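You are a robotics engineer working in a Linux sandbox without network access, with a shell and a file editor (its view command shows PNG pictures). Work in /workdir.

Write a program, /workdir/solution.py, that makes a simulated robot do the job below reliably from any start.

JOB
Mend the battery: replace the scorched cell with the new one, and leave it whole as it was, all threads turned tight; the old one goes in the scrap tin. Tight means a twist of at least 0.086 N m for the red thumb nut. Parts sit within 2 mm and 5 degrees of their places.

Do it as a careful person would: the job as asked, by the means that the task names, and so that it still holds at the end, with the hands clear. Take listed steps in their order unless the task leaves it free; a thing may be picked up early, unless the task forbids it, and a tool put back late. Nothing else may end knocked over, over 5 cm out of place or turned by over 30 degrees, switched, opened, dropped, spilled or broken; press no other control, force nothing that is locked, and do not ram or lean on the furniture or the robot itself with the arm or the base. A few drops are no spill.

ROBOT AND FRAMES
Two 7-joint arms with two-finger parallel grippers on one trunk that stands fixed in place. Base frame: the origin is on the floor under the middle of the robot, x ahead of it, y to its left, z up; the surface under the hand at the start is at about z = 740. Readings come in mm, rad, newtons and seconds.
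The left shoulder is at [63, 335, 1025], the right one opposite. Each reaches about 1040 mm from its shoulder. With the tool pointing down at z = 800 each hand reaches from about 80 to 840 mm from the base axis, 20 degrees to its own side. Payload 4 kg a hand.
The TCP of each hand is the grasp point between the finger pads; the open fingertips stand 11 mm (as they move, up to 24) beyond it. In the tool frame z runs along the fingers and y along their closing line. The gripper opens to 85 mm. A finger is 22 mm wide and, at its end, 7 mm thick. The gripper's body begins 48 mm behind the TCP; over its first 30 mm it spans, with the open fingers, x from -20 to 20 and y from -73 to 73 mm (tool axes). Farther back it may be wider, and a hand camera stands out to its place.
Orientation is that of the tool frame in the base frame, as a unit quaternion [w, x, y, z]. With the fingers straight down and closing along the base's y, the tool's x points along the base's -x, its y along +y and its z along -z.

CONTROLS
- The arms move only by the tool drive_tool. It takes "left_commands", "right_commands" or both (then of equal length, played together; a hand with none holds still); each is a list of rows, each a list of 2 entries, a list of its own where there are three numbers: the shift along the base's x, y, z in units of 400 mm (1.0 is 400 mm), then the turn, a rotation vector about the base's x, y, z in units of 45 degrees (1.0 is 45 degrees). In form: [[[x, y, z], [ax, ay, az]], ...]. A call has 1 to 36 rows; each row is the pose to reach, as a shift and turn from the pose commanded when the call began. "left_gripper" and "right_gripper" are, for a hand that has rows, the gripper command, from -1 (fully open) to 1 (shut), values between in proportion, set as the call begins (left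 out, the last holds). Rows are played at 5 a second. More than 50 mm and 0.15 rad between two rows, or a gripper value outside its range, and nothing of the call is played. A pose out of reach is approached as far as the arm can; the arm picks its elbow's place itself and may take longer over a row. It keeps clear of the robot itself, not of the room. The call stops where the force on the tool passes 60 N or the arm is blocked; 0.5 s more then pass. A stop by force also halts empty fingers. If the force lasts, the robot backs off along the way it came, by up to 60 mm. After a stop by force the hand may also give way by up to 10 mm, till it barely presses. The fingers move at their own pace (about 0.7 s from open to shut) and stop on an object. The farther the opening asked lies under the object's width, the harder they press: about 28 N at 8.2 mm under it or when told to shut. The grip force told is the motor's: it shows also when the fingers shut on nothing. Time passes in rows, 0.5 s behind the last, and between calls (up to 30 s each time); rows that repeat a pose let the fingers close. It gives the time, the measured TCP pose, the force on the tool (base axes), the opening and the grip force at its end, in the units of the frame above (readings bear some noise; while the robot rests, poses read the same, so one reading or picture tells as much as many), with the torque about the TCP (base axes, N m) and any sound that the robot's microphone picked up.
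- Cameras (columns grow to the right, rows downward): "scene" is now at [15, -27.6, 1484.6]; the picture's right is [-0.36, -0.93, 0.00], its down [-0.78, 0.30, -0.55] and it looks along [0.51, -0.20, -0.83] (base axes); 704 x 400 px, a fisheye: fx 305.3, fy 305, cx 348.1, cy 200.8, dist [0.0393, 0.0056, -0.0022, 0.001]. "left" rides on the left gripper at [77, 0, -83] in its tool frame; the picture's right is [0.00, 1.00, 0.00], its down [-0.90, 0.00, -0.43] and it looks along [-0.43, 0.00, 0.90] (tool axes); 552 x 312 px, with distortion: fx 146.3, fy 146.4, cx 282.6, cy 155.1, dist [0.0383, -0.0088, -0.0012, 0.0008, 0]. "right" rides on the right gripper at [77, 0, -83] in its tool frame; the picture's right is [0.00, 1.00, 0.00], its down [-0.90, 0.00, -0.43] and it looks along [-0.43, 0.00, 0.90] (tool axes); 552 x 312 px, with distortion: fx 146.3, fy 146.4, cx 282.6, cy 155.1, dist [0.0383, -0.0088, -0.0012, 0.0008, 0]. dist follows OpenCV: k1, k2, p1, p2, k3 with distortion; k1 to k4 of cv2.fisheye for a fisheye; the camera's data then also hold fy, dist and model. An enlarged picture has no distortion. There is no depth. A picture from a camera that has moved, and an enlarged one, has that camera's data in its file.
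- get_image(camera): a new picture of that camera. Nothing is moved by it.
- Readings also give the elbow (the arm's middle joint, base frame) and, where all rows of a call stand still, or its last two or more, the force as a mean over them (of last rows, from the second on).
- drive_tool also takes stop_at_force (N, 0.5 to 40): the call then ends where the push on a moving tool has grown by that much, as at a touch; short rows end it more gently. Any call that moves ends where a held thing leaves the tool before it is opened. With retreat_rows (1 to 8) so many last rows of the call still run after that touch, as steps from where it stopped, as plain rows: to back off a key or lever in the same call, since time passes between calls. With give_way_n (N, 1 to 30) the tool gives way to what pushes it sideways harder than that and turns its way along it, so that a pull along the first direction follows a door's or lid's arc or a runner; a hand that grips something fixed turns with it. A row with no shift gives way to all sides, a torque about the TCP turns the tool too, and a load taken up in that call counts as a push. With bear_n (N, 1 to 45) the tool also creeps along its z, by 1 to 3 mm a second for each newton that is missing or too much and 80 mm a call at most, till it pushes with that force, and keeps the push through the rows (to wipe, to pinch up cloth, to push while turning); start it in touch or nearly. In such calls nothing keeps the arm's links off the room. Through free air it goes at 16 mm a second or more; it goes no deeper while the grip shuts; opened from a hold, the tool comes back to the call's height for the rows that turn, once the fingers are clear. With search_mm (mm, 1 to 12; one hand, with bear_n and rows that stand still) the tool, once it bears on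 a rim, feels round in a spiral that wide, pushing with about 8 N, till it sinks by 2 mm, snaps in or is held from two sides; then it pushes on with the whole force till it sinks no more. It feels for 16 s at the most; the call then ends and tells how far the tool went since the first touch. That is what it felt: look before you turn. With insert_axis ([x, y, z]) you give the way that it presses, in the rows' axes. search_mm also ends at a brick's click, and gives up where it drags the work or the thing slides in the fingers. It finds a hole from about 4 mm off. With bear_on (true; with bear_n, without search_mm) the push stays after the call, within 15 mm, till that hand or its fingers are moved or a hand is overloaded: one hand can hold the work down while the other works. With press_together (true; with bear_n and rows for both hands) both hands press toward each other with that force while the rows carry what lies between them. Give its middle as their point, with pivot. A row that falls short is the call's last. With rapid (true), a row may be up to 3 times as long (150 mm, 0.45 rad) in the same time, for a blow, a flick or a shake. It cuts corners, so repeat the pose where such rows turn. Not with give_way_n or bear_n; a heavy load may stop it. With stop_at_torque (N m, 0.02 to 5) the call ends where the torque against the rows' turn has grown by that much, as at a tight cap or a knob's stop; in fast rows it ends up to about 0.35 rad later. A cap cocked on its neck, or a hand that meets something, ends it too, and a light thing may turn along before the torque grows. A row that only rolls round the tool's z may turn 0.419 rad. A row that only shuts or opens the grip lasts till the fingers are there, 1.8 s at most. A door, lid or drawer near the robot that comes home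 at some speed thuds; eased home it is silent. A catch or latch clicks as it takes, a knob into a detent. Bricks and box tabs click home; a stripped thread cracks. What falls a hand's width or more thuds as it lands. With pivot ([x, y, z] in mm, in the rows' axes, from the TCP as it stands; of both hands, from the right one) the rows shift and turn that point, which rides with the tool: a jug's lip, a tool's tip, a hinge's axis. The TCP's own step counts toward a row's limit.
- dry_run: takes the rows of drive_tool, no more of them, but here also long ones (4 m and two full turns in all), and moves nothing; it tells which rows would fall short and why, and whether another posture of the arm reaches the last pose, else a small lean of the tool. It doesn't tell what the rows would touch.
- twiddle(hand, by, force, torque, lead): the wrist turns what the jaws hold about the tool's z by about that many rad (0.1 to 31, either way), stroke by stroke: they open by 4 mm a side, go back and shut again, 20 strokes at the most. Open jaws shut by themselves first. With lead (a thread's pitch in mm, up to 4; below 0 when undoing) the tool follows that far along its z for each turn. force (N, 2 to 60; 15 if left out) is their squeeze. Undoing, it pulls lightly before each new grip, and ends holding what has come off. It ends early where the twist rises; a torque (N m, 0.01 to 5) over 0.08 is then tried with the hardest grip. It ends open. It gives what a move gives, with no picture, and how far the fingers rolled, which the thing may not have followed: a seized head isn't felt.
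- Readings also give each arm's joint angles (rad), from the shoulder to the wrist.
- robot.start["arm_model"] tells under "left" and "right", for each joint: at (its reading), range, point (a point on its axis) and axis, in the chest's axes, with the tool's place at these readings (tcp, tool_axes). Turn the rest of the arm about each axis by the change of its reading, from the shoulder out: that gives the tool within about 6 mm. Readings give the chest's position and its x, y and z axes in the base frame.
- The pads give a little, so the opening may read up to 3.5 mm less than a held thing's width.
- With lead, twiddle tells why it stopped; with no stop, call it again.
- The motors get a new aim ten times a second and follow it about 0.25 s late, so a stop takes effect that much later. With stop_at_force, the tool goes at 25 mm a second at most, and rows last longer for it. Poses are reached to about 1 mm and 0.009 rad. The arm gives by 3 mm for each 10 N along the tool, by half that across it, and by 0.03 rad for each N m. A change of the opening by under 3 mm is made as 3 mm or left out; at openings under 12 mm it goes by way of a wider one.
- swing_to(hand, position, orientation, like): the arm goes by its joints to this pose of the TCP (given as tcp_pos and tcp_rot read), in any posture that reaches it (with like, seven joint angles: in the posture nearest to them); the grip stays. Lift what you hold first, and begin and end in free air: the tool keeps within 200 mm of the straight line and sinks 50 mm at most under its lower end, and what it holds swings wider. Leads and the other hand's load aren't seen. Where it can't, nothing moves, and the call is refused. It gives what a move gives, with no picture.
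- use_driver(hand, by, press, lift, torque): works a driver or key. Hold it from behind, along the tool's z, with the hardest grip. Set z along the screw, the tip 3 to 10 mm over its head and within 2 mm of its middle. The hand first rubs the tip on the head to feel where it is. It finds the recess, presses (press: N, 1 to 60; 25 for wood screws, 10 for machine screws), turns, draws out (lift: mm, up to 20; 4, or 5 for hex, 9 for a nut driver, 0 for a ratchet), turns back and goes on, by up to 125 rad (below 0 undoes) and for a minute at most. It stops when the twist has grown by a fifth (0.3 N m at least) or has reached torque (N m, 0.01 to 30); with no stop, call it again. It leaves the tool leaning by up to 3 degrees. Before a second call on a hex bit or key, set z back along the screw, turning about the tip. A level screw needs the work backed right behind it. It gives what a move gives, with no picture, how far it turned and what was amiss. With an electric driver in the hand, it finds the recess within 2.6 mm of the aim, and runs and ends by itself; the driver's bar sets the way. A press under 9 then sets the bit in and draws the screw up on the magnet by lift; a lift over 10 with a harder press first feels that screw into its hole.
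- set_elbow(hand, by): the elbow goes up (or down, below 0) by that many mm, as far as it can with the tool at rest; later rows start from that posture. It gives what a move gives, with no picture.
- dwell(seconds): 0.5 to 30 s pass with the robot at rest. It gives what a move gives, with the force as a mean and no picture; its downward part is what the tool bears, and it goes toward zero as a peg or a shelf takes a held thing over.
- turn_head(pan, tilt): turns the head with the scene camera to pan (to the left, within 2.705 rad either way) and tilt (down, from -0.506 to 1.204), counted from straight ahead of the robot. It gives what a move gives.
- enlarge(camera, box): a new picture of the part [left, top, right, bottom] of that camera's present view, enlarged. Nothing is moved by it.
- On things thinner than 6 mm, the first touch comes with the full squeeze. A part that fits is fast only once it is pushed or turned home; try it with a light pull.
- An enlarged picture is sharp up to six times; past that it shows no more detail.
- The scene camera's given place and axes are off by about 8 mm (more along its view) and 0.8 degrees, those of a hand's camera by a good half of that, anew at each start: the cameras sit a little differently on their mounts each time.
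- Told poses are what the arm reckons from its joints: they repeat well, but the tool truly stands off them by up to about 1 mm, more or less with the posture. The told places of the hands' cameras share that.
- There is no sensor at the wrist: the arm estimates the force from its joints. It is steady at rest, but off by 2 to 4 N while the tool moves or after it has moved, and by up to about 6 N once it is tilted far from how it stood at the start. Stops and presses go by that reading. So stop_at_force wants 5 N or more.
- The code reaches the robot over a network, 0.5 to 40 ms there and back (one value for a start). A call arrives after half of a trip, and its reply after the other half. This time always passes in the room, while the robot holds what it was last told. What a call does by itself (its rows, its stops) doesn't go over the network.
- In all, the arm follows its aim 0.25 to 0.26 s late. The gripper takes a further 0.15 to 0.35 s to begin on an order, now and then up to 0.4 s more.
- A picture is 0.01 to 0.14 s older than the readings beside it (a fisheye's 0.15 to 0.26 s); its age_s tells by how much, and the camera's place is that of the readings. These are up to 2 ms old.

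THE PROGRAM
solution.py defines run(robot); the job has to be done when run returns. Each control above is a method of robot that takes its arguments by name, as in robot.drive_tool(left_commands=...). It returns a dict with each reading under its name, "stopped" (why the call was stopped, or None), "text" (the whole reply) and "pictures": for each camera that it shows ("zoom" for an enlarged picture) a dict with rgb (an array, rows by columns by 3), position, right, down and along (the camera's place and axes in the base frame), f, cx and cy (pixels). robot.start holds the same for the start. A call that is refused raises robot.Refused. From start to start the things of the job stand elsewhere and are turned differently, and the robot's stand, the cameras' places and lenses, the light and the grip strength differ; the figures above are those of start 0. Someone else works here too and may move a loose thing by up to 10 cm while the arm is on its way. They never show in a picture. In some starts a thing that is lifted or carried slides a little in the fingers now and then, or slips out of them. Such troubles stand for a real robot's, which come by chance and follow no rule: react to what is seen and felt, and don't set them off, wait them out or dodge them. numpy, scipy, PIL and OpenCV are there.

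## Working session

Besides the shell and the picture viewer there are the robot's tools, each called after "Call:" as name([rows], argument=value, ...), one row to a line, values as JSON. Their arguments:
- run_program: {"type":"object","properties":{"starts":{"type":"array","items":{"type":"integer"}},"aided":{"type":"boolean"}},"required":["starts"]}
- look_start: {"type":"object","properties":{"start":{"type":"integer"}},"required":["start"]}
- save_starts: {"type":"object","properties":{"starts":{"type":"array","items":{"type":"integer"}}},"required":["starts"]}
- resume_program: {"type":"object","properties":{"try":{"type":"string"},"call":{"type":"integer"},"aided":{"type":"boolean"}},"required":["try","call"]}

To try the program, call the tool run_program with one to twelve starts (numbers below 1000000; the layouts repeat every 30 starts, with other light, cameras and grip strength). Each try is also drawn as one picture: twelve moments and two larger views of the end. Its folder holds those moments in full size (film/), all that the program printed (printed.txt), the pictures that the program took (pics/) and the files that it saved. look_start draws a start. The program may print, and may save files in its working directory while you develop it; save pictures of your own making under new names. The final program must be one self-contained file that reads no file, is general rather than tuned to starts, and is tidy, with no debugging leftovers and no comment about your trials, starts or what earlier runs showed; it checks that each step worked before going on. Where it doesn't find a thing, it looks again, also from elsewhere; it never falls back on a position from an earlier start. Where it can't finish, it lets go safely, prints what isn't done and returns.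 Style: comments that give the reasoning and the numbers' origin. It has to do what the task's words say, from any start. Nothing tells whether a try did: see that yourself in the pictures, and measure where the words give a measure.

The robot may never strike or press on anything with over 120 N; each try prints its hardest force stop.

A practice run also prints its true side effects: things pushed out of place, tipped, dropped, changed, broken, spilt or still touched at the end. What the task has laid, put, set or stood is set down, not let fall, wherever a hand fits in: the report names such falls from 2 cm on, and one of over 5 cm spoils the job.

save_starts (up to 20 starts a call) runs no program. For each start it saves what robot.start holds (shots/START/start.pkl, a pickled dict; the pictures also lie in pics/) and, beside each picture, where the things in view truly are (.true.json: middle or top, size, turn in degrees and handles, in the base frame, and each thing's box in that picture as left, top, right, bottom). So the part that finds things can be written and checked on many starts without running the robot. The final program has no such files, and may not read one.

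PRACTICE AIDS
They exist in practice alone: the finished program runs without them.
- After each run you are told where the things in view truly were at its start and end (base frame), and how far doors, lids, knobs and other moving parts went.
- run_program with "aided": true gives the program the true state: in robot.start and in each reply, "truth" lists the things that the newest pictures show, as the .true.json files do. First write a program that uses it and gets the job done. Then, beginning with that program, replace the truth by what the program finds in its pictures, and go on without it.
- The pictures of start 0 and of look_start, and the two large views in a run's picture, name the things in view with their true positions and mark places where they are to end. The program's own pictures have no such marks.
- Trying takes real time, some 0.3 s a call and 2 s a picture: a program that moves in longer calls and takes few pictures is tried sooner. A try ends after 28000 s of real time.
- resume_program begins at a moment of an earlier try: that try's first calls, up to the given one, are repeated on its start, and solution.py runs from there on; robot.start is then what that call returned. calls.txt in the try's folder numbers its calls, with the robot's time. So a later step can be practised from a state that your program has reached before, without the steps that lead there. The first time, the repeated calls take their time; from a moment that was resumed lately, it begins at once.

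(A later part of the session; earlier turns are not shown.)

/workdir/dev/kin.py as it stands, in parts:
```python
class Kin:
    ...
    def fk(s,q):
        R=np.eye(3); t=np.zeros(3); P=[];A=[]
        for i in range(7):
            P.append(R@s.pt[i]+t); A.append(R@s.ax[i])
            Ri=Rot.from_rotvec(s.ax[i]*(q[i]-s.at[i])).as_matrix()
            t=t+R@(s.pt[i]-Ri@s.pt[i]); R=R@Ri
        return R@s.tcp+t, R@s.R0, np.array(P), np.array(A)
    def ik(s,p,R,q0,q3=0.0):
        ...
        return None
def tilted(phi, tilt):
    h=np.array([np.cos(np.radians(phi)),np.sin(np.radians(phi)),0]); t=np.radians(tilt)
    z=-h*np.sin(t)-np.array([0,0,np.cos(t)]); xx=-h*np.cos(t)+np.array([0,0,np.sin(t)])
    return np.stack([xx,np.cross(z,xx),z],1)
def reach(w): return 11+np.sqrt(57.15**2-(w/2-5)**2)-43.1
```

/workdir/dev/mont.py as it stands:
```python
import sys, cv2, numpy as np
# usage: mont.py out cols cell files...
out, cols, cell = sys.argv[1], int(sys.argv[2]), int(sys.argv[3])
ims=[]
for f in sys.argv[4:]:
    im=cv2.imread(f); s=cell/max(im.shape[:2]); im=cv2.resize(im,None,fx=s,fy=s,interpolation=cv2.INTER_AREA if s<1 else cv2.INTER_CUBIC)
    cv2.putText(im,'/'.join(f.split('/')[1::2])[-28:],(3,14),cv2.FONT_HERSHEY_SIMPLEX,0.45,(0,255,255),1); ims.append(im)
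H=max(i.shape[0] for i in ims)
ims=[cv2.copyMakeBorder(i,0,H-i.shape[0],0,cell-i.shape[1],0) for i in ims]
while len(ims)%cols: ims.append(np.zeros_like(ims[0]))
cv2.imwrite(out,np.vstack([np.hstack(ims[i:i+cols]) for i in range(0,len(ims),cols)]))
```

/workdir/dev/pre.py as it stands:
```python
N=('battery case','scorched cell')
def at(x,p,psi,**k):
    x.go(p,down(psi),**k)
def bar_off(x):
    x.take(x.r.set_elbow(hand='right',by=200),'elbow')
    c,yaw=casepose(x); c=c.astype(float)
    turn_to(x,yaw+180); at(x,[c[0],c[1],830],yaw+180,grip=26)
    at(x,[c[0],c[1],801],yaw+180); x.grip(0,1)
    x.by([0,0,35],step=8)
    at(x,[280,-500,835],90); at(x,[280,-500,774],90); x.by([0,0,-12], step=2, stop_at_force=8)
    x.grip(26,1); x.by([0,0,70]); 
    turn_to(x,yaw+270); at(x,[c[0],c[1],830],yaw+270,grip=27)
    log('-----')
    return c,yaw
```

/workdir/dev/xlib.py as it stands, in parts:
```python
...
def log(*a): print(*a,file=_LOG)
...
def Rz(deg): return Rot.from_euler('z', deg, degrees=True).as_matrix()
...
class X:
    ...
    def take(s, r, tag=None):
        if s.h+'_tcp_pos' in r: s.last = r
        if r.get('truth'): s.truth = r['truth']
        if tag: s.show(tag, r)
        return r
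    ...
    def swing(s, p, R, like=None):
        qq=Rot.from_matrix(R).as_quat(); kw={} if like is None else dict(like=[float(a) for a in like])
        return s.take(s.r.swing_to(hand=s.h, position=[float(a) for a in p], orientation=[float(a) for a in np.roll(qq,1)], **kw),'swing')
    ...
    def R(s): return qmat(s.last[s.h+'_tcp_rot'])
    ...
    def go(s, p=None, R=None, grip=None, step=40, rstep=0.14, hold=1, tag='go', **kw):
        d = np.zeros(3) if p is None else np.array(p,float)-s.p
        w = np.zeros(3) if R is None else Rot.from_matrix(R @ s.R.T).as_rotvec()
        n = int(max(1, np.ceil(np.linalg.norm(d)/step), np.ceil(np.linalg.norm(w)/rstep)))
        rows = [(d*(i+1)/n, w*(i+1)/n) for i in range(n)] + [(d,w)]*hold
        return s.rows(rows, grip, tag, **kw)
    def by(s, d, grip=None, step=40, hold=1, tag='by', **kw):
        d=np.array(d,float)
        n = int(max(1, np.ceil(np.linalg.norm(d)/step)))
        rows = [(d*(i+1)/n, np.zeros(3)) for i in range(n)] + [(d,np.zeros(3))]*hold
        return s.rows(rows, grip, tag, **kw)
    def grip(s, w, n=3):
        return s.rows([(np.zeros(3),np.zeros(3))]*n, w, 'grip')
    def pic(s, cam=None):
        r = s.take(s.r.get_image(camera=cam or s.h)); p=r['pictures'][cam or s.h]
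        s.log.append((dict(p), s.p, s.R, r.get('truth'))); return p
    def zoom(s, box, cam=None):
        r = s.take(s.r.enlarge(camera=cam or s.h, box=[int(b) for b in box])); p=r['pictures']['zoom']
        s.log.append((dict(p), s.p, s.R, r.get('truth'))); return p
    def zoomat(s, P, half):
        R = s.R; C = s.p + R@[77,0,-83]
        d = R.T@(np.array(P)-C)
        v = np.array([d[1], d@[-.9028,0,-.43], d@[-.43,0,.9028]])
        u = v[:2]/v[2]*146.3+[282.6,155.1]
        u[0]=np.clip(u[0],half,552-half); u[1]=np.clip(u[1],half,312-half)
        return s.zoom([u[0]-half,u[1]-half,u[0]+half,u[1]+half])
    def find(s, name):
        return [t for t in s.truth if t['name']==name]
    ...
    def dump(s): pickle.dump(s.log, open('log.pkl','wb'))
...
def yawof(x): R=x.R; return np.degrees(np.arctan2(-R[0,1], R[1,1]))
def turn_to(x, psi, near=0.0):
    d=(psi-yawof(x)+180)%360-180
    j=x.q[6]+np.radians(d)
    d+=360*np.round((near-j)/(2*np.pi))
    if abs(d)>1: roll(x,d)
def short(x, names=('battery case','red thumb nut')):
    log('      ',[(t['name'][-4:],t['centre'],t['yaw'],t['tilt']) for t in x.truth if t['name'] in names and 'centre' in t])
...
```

```bash
cd /workdir; python3 - <<'EOF'
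s=open('dev/kin.py').read()
a=s.index("    def ik("); b=s.index("def tilted")
s=s[:a]+'''    def ik(s,p,R,q0,q3=0.0,w5=0.0):
        from scipy.optimize import least_squares
        def f(q):
            t,Rt,P,A=s.fk(q)
            return np.r_[(p-t), 300*Rot.from_matrix(R@Rt.T).as_rotvec(), q[2]-q3, w5*q[4]]
        r=least_squares(f,np.clip(q0,s.lim[:,0]+.01,s.lim[:,1]-.01),bounds=(s.lim[:,0],s.lim[:,1]))
        return r.x if np.abs(r.fun[:6]).max()<1 else None
'''+s[b:]
open('dev/kin.py','w').write(s)
EOF
python3 -c "
import pickle
d=pickle.load(open('/workdir/shots/2/start.pkl','rb')); print('AM=',d['arm_model'])" > dev/am.py
cat > dev/m.py <<'EOF'
def run(robot):
    log('arm_model' in robot.start)
    x = X(robot); x.v=False
    c,yaw=bar_off(x); c[0]=415.7
    a=Rz(yaw)@[1,0,0]; b=Rz(yaw)@[0,1,0]
    at(x,[c[0],c[1],880],yaw+270)
    L=X(robot,'left'); L.last=x.last
    K=Kin(AM['left'],np.array([0,0,1024.7]))
    phi=yaw+180+15; R=tilted(phi,55); w=2*(40.5/np.cos(np.radians(15))-3.7)
    tip=c-50*a; tip[2]=783
    p=tip+R@[11,0,-reach(w)]
    back=-R[:,2]*60+[0,0,40]
    q=K.ik(p+back,R,[1,1,0,1.3,0,0,0],w5=0.6); log(q)
    L.swing(p+back,R,q)
    L.go(p+[0,0,12],R,grip=w)
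    x.last=L.last; x.pic(); x.zoomat(c,70)
    L.by([0,0,-16],step=2,stop_at_force=8)
    L.by([0,0,-4]); L.take(robot.dwell(seconds=0.5),'dwell')
    x.last=L.last; x.zoomat(c,70); short(x,N); x.pic('left')
    robot.turn_head(pan=-0.75,tilt=0.85)
    at(x,[c[0],c[1],820],yaw+270,step=20,stop_at_force=10)
    at(x,[c[0],c[1],784],yaw+270,step=10,stop_at_force=10); x.grip(0,1)
    x.zoom([290,140,410,260],'scene')
    for i in range(10):
        r=x.by([0,0,1.5]); log('   left',r['left_wrist_force'],r['left_tcp_pos']); x.pic(); short(x,N)
        cell=x.find('scorched cell')[0]; case=x.find('battery case')[0]
        if cell['centre'][2]-case['centre'][2]>-2: break
    x.by([0,0,10]); x.zoomat(c,50); short(x,N)
    x.by([0,0,40]); x.zoomat(c,50); short(x,N)
    L.last=x.last; L.by([0,0,20]); L.by(back); x.last=L.last
    tin=[t for t in x.find('scrap tin')][0]; tp=tin.get('top',tin.get('centre'))
    at(x,[tp[0],tp[1],830],yaw+270); turn_to(x,tin['yaw']+180); at(x,[tp[0],tp[1],792],tin['yaw']+180)
    x.by([0,0,-20], step=2, stop_at_force=6); x.grip(27,1); x.by([0,0,60]); x.zoomat(tp,70); short(x,N)
    at(x,[c[0],c[1],840],yawof(x)); turn_to(x,yaw+270); at(x,[c[0],c[1],820],yaw+270,grip=60); x.zoomat(c,60); x.zoomat(c+Rz(yaw)@[0,-33,-7],20)
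    at(x,[c[0],c[1],840],yaw+270); turn_to(x,yaw+180); at(x,np.r_[(c-60*a)[:2],820],yaw+180); x.zoomat(c,40); x.by([0,0,30])
    x.dump()
EOF
cat dev/xlib.py dev/pre.py dev/kin.py dev/am.py dev/m.py > solution.py
```

```text
(no output)
```

Call:
resume_program(try="008_start2", call=168, aided=true)

```text
start 2: the program ran to its end; ended at 380 s after 62 calls; force stops 0; side effects: none; picture: runs/011_start2/film.png
truly, at the start (base frame, mm): battery case middle [418.0, -406.0, 772.0], turned -102.0 degrees; battery case lid middle [418.0, -406.0, 797.0], turned -102.0 degrees; cell middle [573.0, -406.0, 759.0], turned -19.0 degrees; red thumb nut middle [431.0, -345.0, 793.0], turned -102.0 degrees; red thumb nut middle [405.0, -466.0, 793.0], turned -102.0 degrees; scrap tin top [411.0, -618.0, 754.0], turned -74.0 degrees; scrap tin middle [411.0, -618.0, 761.0], turned -74.0 degrees; green kit board middle [439.0, -479.0, 748.0], turned -91.0 degrees; label middle [475.0, -190.0, 816.0], turned -90.0 degrees; mailer right lid wing middle [550.0, -50.0, 741.0], turned to 0.0 degrees (shut 90.0, open 0.0); label feeder middle [536.0, -190.0, 777.0], turned -90.0 degrees; mailer right back ear middle [462.0, -60.0, 741.0], turned to 0.0 degrees (shut 90.0, open 0.0); mailer lid middle [549.0, 50.0, 741.0], turned to -0.0 degrees (shut 90.0, open 0.0); mailer back wall middle [463.0, 50.0, 741.0], turned to -0.0 degrees (shut 90.0, open 0.0); mailer tuck flap middle [632.0, 50.0, 741.0], turned to -0.0 degrees (shut 90.0, open 0.0); mailer leaflet middle [786.0, 50.0, 873.0], turned -90.0 degrees
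truly, at the end (base frame, mm): battery case middle [416.0, -406.0, 772.0], turned -96.0 degrees; white clamp bar middle [279.0, -499.0, 744.0], turned -90.0 degrees; battery case lid middle [530.0, -539.0, 764.0], turned -90.0 degrees; cell middle [419.0, -370.0, 765.0], turned -96.0 degrees; cell middle [572.0, -406.0, 759.0], turned -19.0 degrees; cell middle [412.0, -442.0, 765.0], turned -96.0 degrees; red thumb nut middle [330.0, -351.0, 756.0], turned -110.0 degrees; red thumb nut middle [330.0, -392.0, 756.0], turned -20.0 degrees; scorched cell middle [397.0, -623.0, 763.0], turned 16.0 degrees; scrap tin top [411.0, -619.0, 754.0], turned -74.0 degrees; label middle [475.0, -190.0, 816.0], turned -90.0 degrees; green kit board middle [439.0, -479.0, 748.0], turned -91.0 degrees; microcontroller middle [375.0, -212.0, 748.0], turned -4.0 degrees; label feeder middle [536.0, -190.0, 777.0], turned -90.0 degrees; mailer right inner wall middle [375.0, -139.0, 741.0], turned to 0.0 degrees (shut 90.0, open 0.0); mailer right wall top middle [375.0, -105.0, 741.0], turned to 0.0 degrees (shut 90.0, open 0.0)
truly, parts that move: mailer right lid wing turns from 90 (shut) to 0 (open) degrees: 0 at the start, 0 to 0 on the way, 0 at the end; mailer right back ear turns from 90 (shut) to 0 (open) degrees: 0 at the start, 0 to 0 on the way, 0 at the end; mailer lid turns from 90 (shut) to 0 (open) degrees: -0 at the start, -0 to -0 on the way, -0 at the end; mailer back wall turns from 90 (shut) to 0 (open) degrees: -0 at the start, -0 to -0 on the way, -0 at the end; mailer tuck flap turns from 90 (shut) to 0 (open) degrees: -0 at the start, -0 to -0 on the way, -0 at the end; mailer right inner wall turns from 90 (shut) to 0 (open) degrees: 0 at the start, 0 to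 0 on the way, 0 at the end; mailer right wall top turns from 90 (shut) to 0 (open) degrees: 0 at the start, 0 to 0 on the way, 0 at the end
```

```bash
cd /workdir; head -1 runs/011_start2/log.txt; sed -n '/-----/,$p' runs/011_start2/log.txt | sed 's/ T=.* w=/ w=/' | cut -c1-260;  python3 dev/mont.py v/a.png 3 660 $(ls runs/011_start2/pics/*zoom.png | tail -9)
```

```text
True
-----
[go] t=330.2 p=[415.1, -406.3, 880.2] yaw=174.0 z=[ 0.23 -0.01] F=[0.8, 1.6, 0.0] w=26.0 gf=0.0 j7=0.396  
[ 0.81  0.84 -0.11  1.69  1.02 -0.44 -0.58]
[swing] t=339.9 p=[412.2, -302.1, 874.4] yaw=99.0 z=[  7.37 -46.29] F=[-3.0, -0.8, 0.2] w=85.2 gf=0.0 q=[0.775, 0.843, -0.171, 1.686, 0.995, -0.408, -0.529] el=[287.8, 113.8, 1305.0]  
[go] t=341.0 p=[419.9, -351.1, 812.6] yaw=98.9 z=[  7.34 -46.31] F=[-1.3, 0.2, -0.8] w=76.4 gf=0.1 q=[0.855, 1.019, -0.126, 1.515, 0.932, -0.414, -0.499] el=[299.2, 62.9, 1246.0]  ["left joints allow a turn about the tool's z of: [5.236, -6.109]"]
[by] t=343.4 p=[420.4, -351.6, 800.9] yaw=99.0 z=[  7.43 -46.47] F=[-2.2, 2.0, 4.2] w=76.8 gf=1.0 q=[0.866, 1.044, -0.11, 1.511, 0.899, -0.44, -0.469] el=[300.0, 56.9, 1237.0]  ["left joints allow a turn about the tool's z of: [5.236, -6.109]"]
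[by] t=344.3 p=[420.7, -352.1, 800.8] yaw=98.9 z=[  7.4  -46.58] F=[-2.8, 4.9, 8.1] w=77.2 gf=2.9 q=[0.864, 1.045, -0.108, 1.511, 0.895, -0.445, -0.466] el=[299.9, 56.9, 1236.1]  ["left joints allow a turn about the tool's z of: [5.236, -6.109]"]
[dwell] t=345.3 p=[420.7, -352.1, 800.8] yaw=98.9 z=[  7.4  -46.58] F=[-2.9, 4.8, 8.1] w=77.2 gf=3.2 q=[0.864, 1.045, -0.108, 1.511, 0.895, -0.445, -0.466] el=[299.9, 56.9, 1236.1]  
       [('case', [416.0, -406.0, 772.0], -96.0, 0), ('cell', [416.0, -406.0, 765.0], -96.0, 0)]
[go] t=349.7 p=[416.0, -406.3, 820.4] yaw=174.0 z=[ 0.11 -0.01] F=[1.8, -1.3, 0.8] w=26.0 gf=0.0 j7=0.49  
[go] t=351.9 p=[415.6, -405.6, 783.7] yaw=174.0 z=[ 0.11 -0.01] F=[1.0, -0.5, 1.8] w=26.0 gf=0.1 j7=0.545  
[grip] t=353.0 p=[415.6, -406.3, 784.2] yaw=173.9 z=[-0.34  0.13] F=[-1.1, -2.4, 0.4] w=18.4 gf=28.2 j7=0.545  
[by] t=353.9 p=[415.5, -406.4, 784.2] yaw=173.9 z=[-0.33  0.25] F=[0.1, -1.2, -3.8] w=18.4 gf=27.1 j7=0.546  
   left [-2.6, 4.5, 7.9] [420.9, -352.1, 800.5]
       [('case', [416.0, -406.0, 772.0], -96.0, 0), ('cell', [416.0, -406.0, 765.0], -96.0, 0)]
[by] t=354.8 p=[415.5, -406.4, 784.2] yaw=174.0 z=[-0.33  0.25] F=[0.5, -0.9, -7.1] w=18.4 gf=28.1 j7=0.546  
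   left [-2.6, 4.6, 7.9] [420.9, -352.1, 800.4]
       [('case', [416.0, -406.0, 772.0], -96.0, 0), ('cell', [416.0, -406.0, 765.0], -96.0, 0)]
[by] t=355.8 p=[415.4, -406.2, 786.2] yaw=174.0 z=[-0.33  0.25] F=[0.7, -1.9, -6.3] w=18.4 gf=28.2 j7=0.545  
   left [-2.6, 4.5, 8.0] [420.9, -352.1, 800.4]
       [('case', [416.0, -406.0, 772.0], -96.0, 0), ('cell', [416.0, -406.0, 767.0], -96.0, 0)]
[by] t=356.7 p=[415.4, -406.3, 787.1] yaw=174.0 z=[-0.33  0.25] F=[0.1, -1.8, -6.4] w=18.4 gf=28.3 j7=0.543  
   left [-2.7, 4.6, 8.0] [420.9, -352.1, 800.5]
       [('case', [416.0, -406.0, 772.0], -96.0, 0), ('cell', [416.0, -406.0, 768.0], -96.0, 0)]
[by] t=357.8 p=[415.7, -406.1, 791.4] yaw=174.0 z=[-0.33  0.25] F=[0.3, -1.1, 2.6] w=18.4 gf=27.9 j7=0.534  ['heard: pop']
   left [-2.4, 4.1, 7.6] [420.9, -352.2, 800.5]
       [('case', [416.0, -406.0, 772.0], -96.0, 0), ('cell', [416.0, -406.0, 772.0], -96.0, 0)]
[by] t=358.7 p=[415.3, -406.0, 800.6] yaw=174.0 z=[-0.21  0.36] F=[-0.9, -1.0, 0.3] w=18.4 gf=27.9 j7=0.518  
       [('case', [416.0, -406.0, 772.0], -96.0, 0), ('cell', [416.0, -405.0, 782.0], -96.0, 0)]
[by] t=359.6 p=[415.3, -406.3, 841.7] yaw=174.0 z=[-0.21  0.36] F=[1.2, -1.8, 0.5] w=18.4 gf=27.8 j7=0.469  
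       [('case', [416.0, -406.0, 772.0], -96.0, 0), ('cell', [416.0, -406.0, 823.0], -96.0, 0)]
[by] t=360.5 p=[420.9, -350.9, 812.4] yaw=99.1 z=[  7.49 -46.25] F=[-1.1, -1.1, -1.8] w=76.4 gf=0.0 q=[0.85, 1.021, -0.134, 1.515, 0.927, -0.41, -0.49] el=[299.9, 64.1, 1245.1]  ["left joints allow a turn about the tool's z of: [5.236, -6.109]"]
[by] t=361.8 p=[412.4, -302.7, 887.3] yaw=99.0 z=[  7.38 -46.33] F=[-2.2, -0.8, -0.9] w=76.4 gf=0.0 q=[0.763, 0.822, -0.194, 1.679, 1.038, -0.38, -0.572] el=[286.0, 122.0, 1312.0]  ["left joints allow a turn about the tool's z of: [5.934, -6.283]"]
[go] t=363.9 p=[411.2, -619.5, 829.5] yaw=174.0 z=[ 0.11 -0.01] F=[-0.4, -0.1, 2.1] w=18.4 gf=27.8 j7=0.929  
[roll] t=365.2 p=[411.7, -618.7, 830.1] yaw=105.8 z=[-0.21 -0.27] F=[-0.6, -0.3, 0.9] w=18.4 gf=28.3 j7=0.278  
[go] t=366.1 p=[410.7, -618.9, 791.5] yaw=105.8 z=[0.32 0.04] F=[0.0, -2.2, 0.7] w=18.4 gf=28.3 j7=0.332  
[by] t=368.1 p=[411.2, -619.3, 782.5] yaw=105.8 z=[0.32 0.04] F=[0.3, -0.6, 1.8] w=18.4 gf=27.9 j7=0.346 stopped in row 7 (right hand): the force on the tool changed by as much as was asked; the  
[grip] t=369.2 p=[411.2, -619.2, 782.4] yaw=105.8 z=[0.16 0.02] F=[0.7, -0.3, 0.9] w=26.8 gf=0.0 j7=0.346  
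[by] t=370.3 p=[410.6, -619.1, 842.4] yaw=105.8 z=[0.32 0.04] F=[0.8, -0.3, 0.7] w=26.8 gf=0.1 j7=0.278  
       [('case', [416.0, -406.0, 772.0], -96.0, 0), ('cell', [397.0, -623.0, 763.0], 16.0, 92)]
[go] t=372.2 p=[415.7, -405.8, 839.5] yaw=105.8 z=[-0.23 -0.11] F=[-0.3, -0.2, 2.1] w=26.8 gf=0.1 j7=-0.031  
[roll] t=373.5 p=[416.1, -405.5, 840.4] yaw=174.4 z=[-0.12 -0.11] F=[0.2, -0.5, 1.6] w=26.8 gf=0.1 j7=0.553  
[go] t=374.9 p=[415.1, -406.5, 820.0] yaw=173.7 z=[-0.12 -0.11] F=[-1.0, -0.7, 2.5] w=60.0 gf=0.0 j7=0.59  
[go] t=375.9 p=[415.9, -406.0, 839.5] yaw=173.8 z=[-0.01 -0.11] F=[0.4, -0.3, 0.5] w=60.0 gf=0.1 j7=0.546  
[roll] t=377.6 p=[415.9, -405.7, 839.4] yaw=83.8 z=[ 0.06 -0.41] F=[-2.7, 0.6, 2.4] w=60.0 gf=0.2 j7=-0.476  
[go] t=378.7 p=[421.6, -346.1, 820.0] yaw=84.4 z=[-0.08  0.08] F=[-1.2, 0.0, -0.2] w=60.0 gf=0.0 j7=-0.574  
[by] t=379.6 p=[422.2, -346.7, 850.0] yaw=84.4 z=[0.01 0.16] F=[0.0, -0.7, 0.4] w=60.0 gf=0.0 j7=-0.635  
```

View /workdir/v/a.png

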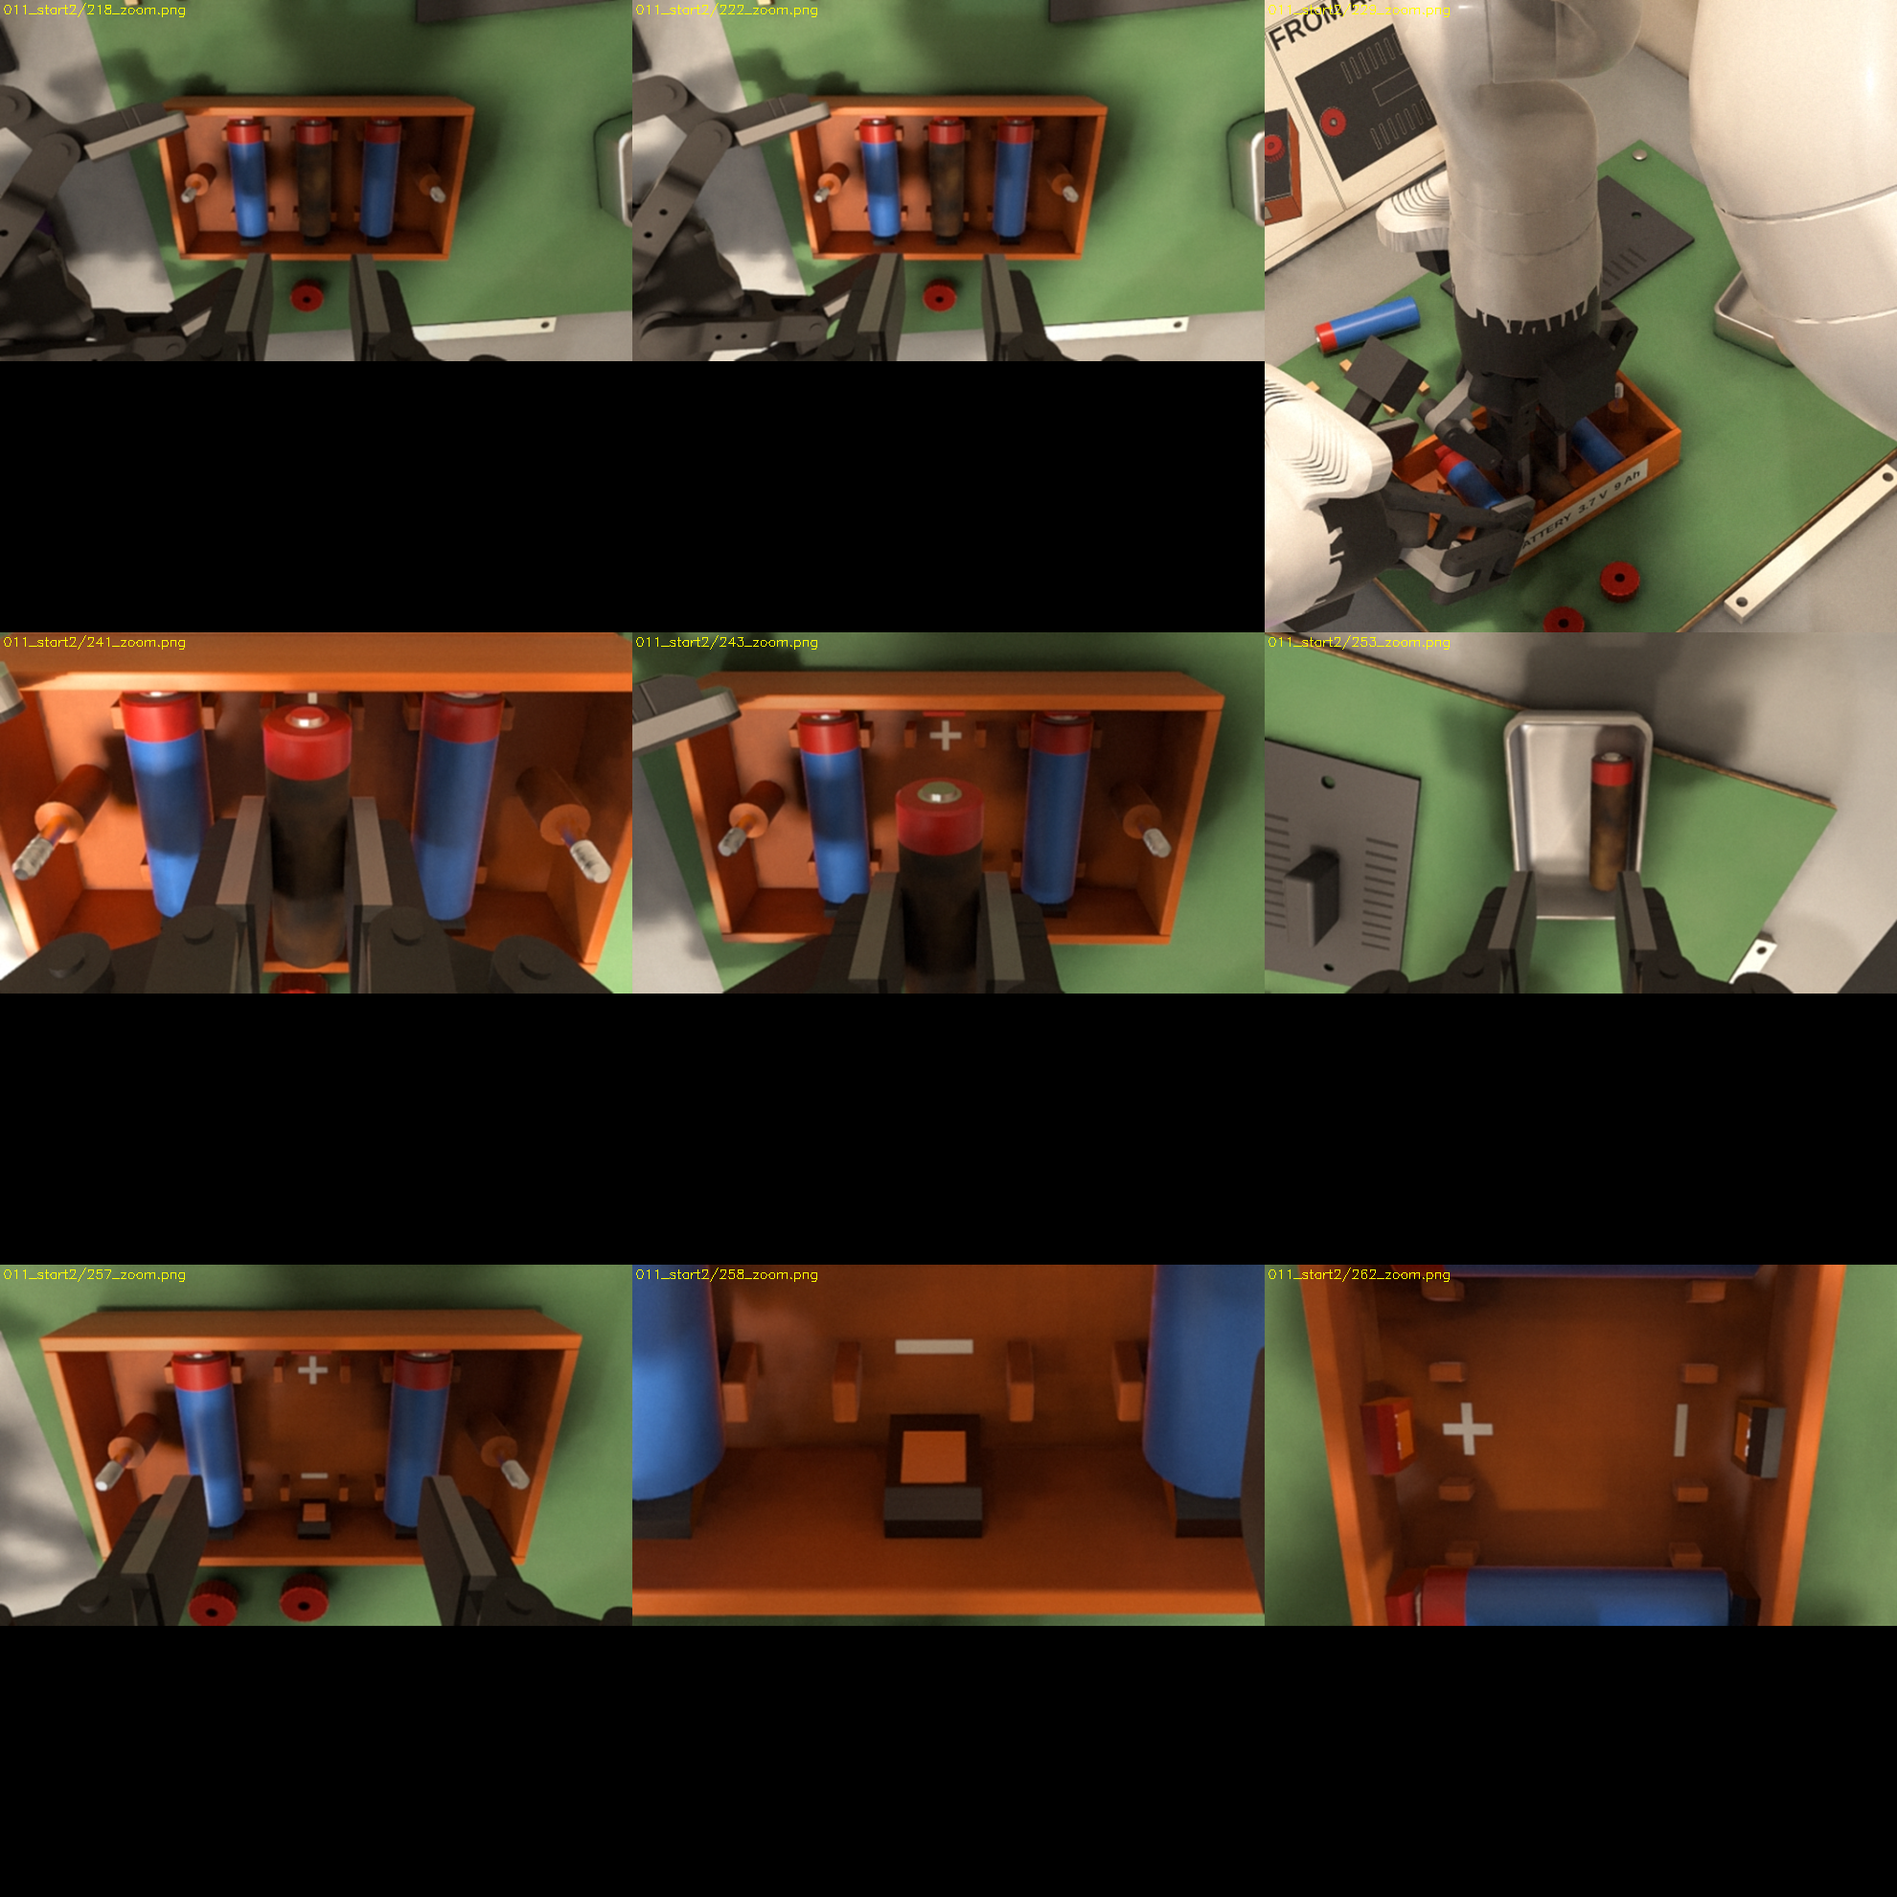

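```bash
cd /workdir && ls && ls dev runs && cat dev/xlib.py dev/pre.py
```

```text
dev
pics
runs
shots
solution.py
start0
v
dev:
am.py
kin.py
m.py
mont.py
pre.py
topview.py
xlib.py

runs:
003_start2
004_start2
005_start2
006_start2
007_start2
007_start26
007_start6
008_start2
008_start26
009_start2
010_start2
011_start2
_LOG=open('log.txt','w',buffering=1)
def log(*a): print(*a,file=_LOG)
import numpy as np, cv2, pickle, json
from scipy.spatial.transform import Rotation as Rot
np.set_printoptions(precision=2, suppress=True, linewidth=200)
DOWN = np.diag([-1.0, 1.0, -1.0])
def Rz(deg): return Rot.from_euler('z', deg, degrees=True).as_matrix()
def down(deg): return Rz(deg) @ DOWN
def qmat(q): return Rot.from_quat([q[1], q[2], q[3], q[0]]).as_matrix()
class X:
    def __init__(s, robot, hand='right'):
        s.r = robot; s.h = hand; s.last = robot.start; s.truth = robot.start.get('truth'); s.n=0; s.log=[]
        if hand+'_tcp_pos' not in s.last: s.take(robot.dwell(seconds=0.5))
    def take(s, r, tag=None):
        if s.h+'_tcp_pos' in r: s.last = r
        if r.get('truth'): s.truth = r['truth']
        if tag: s.show(tag, r)
        return r
    def show(s, tag, r):
        h = s.h
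        R = s.R
        yaw = np.degrees(np.arctan2(-R[0,1], R[1,1]))
        extra = [l for l in r['text'].split('\n') if not l.startswith(('left_','right_','chest','head','time','right joints','stopped'))]
        log(f"[{tag}] t={r['time']} p={r[h+'_tcp_pos']} yaw={yaw:.1f} z={R[:2,2]*57.3} F={r[h+'_wrist_force']} T={r[h+'_torque']} w={r[h+'_grip_width']} gf={r[h+'_grip_force']} {'q='+str(r[h+'_joint angles'])+' el='+str(r[h+'_elbow']) if s.v else 'j7='+str(r[h+'_joint angles'][6])} {(r['stopped'] or '')[:90]} {extra or ''}")
    v=True
    @property
    def q(s): return np.array(s.last[s.h+'_joint angles'], float)
    def swing(s, p, R, like=None):
        qq=Rot.from_matrix(R).as_quat(); kw={} if like is None else dict(like=[float(a) for a in like])
        return s.take(s.r.swing_to(hand=s.h, position=[float(a) for a in p], orientation=[float(a) for a in np.roll(qq,1)], **kw),'swing')
    def wrist(s, deg, dz=0):
        q=s.q; q[6]+=np.radians(deg)
        return s.swing(s.p+[0,0,dz], Rz(deg)@s.R, q)
    @property
    def p(s): return np.array(s.last[s.h+'_tcp_pos'], float)
    @property
    def R(s): return qmat(s.last[s.h+'_tcp_rot'])
    def rows(s, rows, grip=None, tag=None, **kw):
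        a = {s.h+'_commands': [[list(map(float,np.array(d)/400)), list(map(float,np.array(w)/(np.pi/4)))] for d,w in rows]}
        if grip is not None: a[s.h+'_gripper'] = float(np.clip(1-2*grip/85,-1,1))
        return s.take(s.r.drive_tool(**a, **kw), tag)
    def go(s, p=None, R=None, grip=None, step=40, rstep=0.14, hold=1, tag='go', **kw):
        d = np.zeros(3) if p is None else np.array(p,float)-s.p
        w = np.zeros(3) if R is None else Rot.from_matrix(R @ s.R.T).as_rotvec()
        n = int(max(1, np.ceil(np.linalg.norm(d)/step), np.ceil(np.linalg.norm(w)/rstep)))
        rows = [(d*(i+1)/n, w*(i+1)/n) for i in range(n)] + [(d,w)]*hold
        return s.rows(rows, grip, tag, **kw)
    def by(s, d, grip=None, step=40, hold=1, tag='by', **kw):
        d=np.array(d,float)
        n = int(max(1, np.ceil(np.linalg.norm(d)/step)))
        rows = [(d*(i+1)/n, np.zeros(3)) for i in range(n)] + [(d,np.zeros(3))]*hold
        return s.rows(rows, grip, tag, **kw)
    def grip(s, w, n=3):
        return s.rows([(np.zeros(3),np.zeros(3))]*n, w, 'grip')
    def pic(s, cam=None):
        r = s.take(s.r.get_image(camera=cam or s.h)); p=r['pictures'][cam or s.h]
        s.log.append((dict(p), s.p, s.R, r.get('truth'))); return p
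    def zoom(s, box, cam=None):
        r = s.take(s.r.enlarge(camera=cam or s.h, box=[int(b) for b in box])); p=r['pictures']['zoom']
        s.log.append((dict(p), s.p, s.R, r.get('truth'))); return p
    def zoomat(s, P, half):
        R = s.R; C = s.p + R@[77,0,-83]
        d = R.T@(np.array(P)-C)
        v = np.array([d[1], d@[-.9028,0,-.43], d@[-.43,0,.9028]])
        u = v[:2]/v[2]*146.3+[282.6,155.1]
        u[0]=np.clip(u[0],half,552-half); u[1]=np.clip(u[1],half,312-half)
        return s.zoom([u[0]-half,u[1]-half,u[0]+half,u[1]+half])
    def find(s, name):
        return [t for t in s.truth if t['name']==name]
    def tell(s):
        for t in s.truth:
            if not any(k in t['name'] for k in ('mailer','label','leaflet','frame')): log('   ', {k:v for k,v in t.items() if k!='box'})
    def dump(s): pickle.dump(s.log, open('log.pkl','wb'))
def roll(x, deg, dz=0, grip=None, step=0.41, hold=0, **kw):
    a=np.radians(deg); n=max(1,int(np.ceil(abs(a)/step)))
    rows=[(np.array([0,0,dz])*(i+1)/n, np.array([0,0,a])*(i+1)/n) for i in range(n)]
    return x.rows(rows+[rows[-1]]*hold, grip, 'roll', **kw)
def yawof(x): R=x.R; return np.degrees(np.arctan2(-R[0,1], R[1,1]))
def turn_to(x, psi, near=0.0):
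    d=(psi-yawof(x)+180)%360-180
    j=x.q[6]+np.radians(d)
    d+=360*np.round((near-j)/(2*np.pi))
    if abs(d)>1: roll(x,d)
def short(x, names=('battery case','red thumb nut')):
    log('      ',[(t['name'][-4:],t['centre'],t['yaw'],t['tilt']) for t in x.truth if t['name'] in names and 'centre' in t])
def casepose(x):
    x.pic(); case = x.find('battery case')[0]; return np.array(case['centre']), case['yaw']
N=('battery case','scorched cell')
def at(x,p,psi,**k):
    x.go(p,down(psi),**k)
def bar_off(x):
    x.take(x.r.set_elbow(hand='right',by=200),'elbow')
    c,yaw=casepose(x); c=c.astype(float)
    turn_to(x,yaw+180); at(x,[c[0],c[1],830],yaw+180,grip=26)
    at(x,[c[0],c[1],801],yaw+180); x.grip(0,1)
    x.by([0,0,35],step=8)
    at(x,[280,-500,835],90); at(x,[280,-500,774],90); x.by([0,0,-12], step=2, stop_at_force=8)
    x.grip(26,1); x.by([0,0,70]); 
    turn_to(x,yaw+270); at(x,[c[0],c[1],830],yaw+270,grip=27)
    log('-----')
    return c,yaw
```

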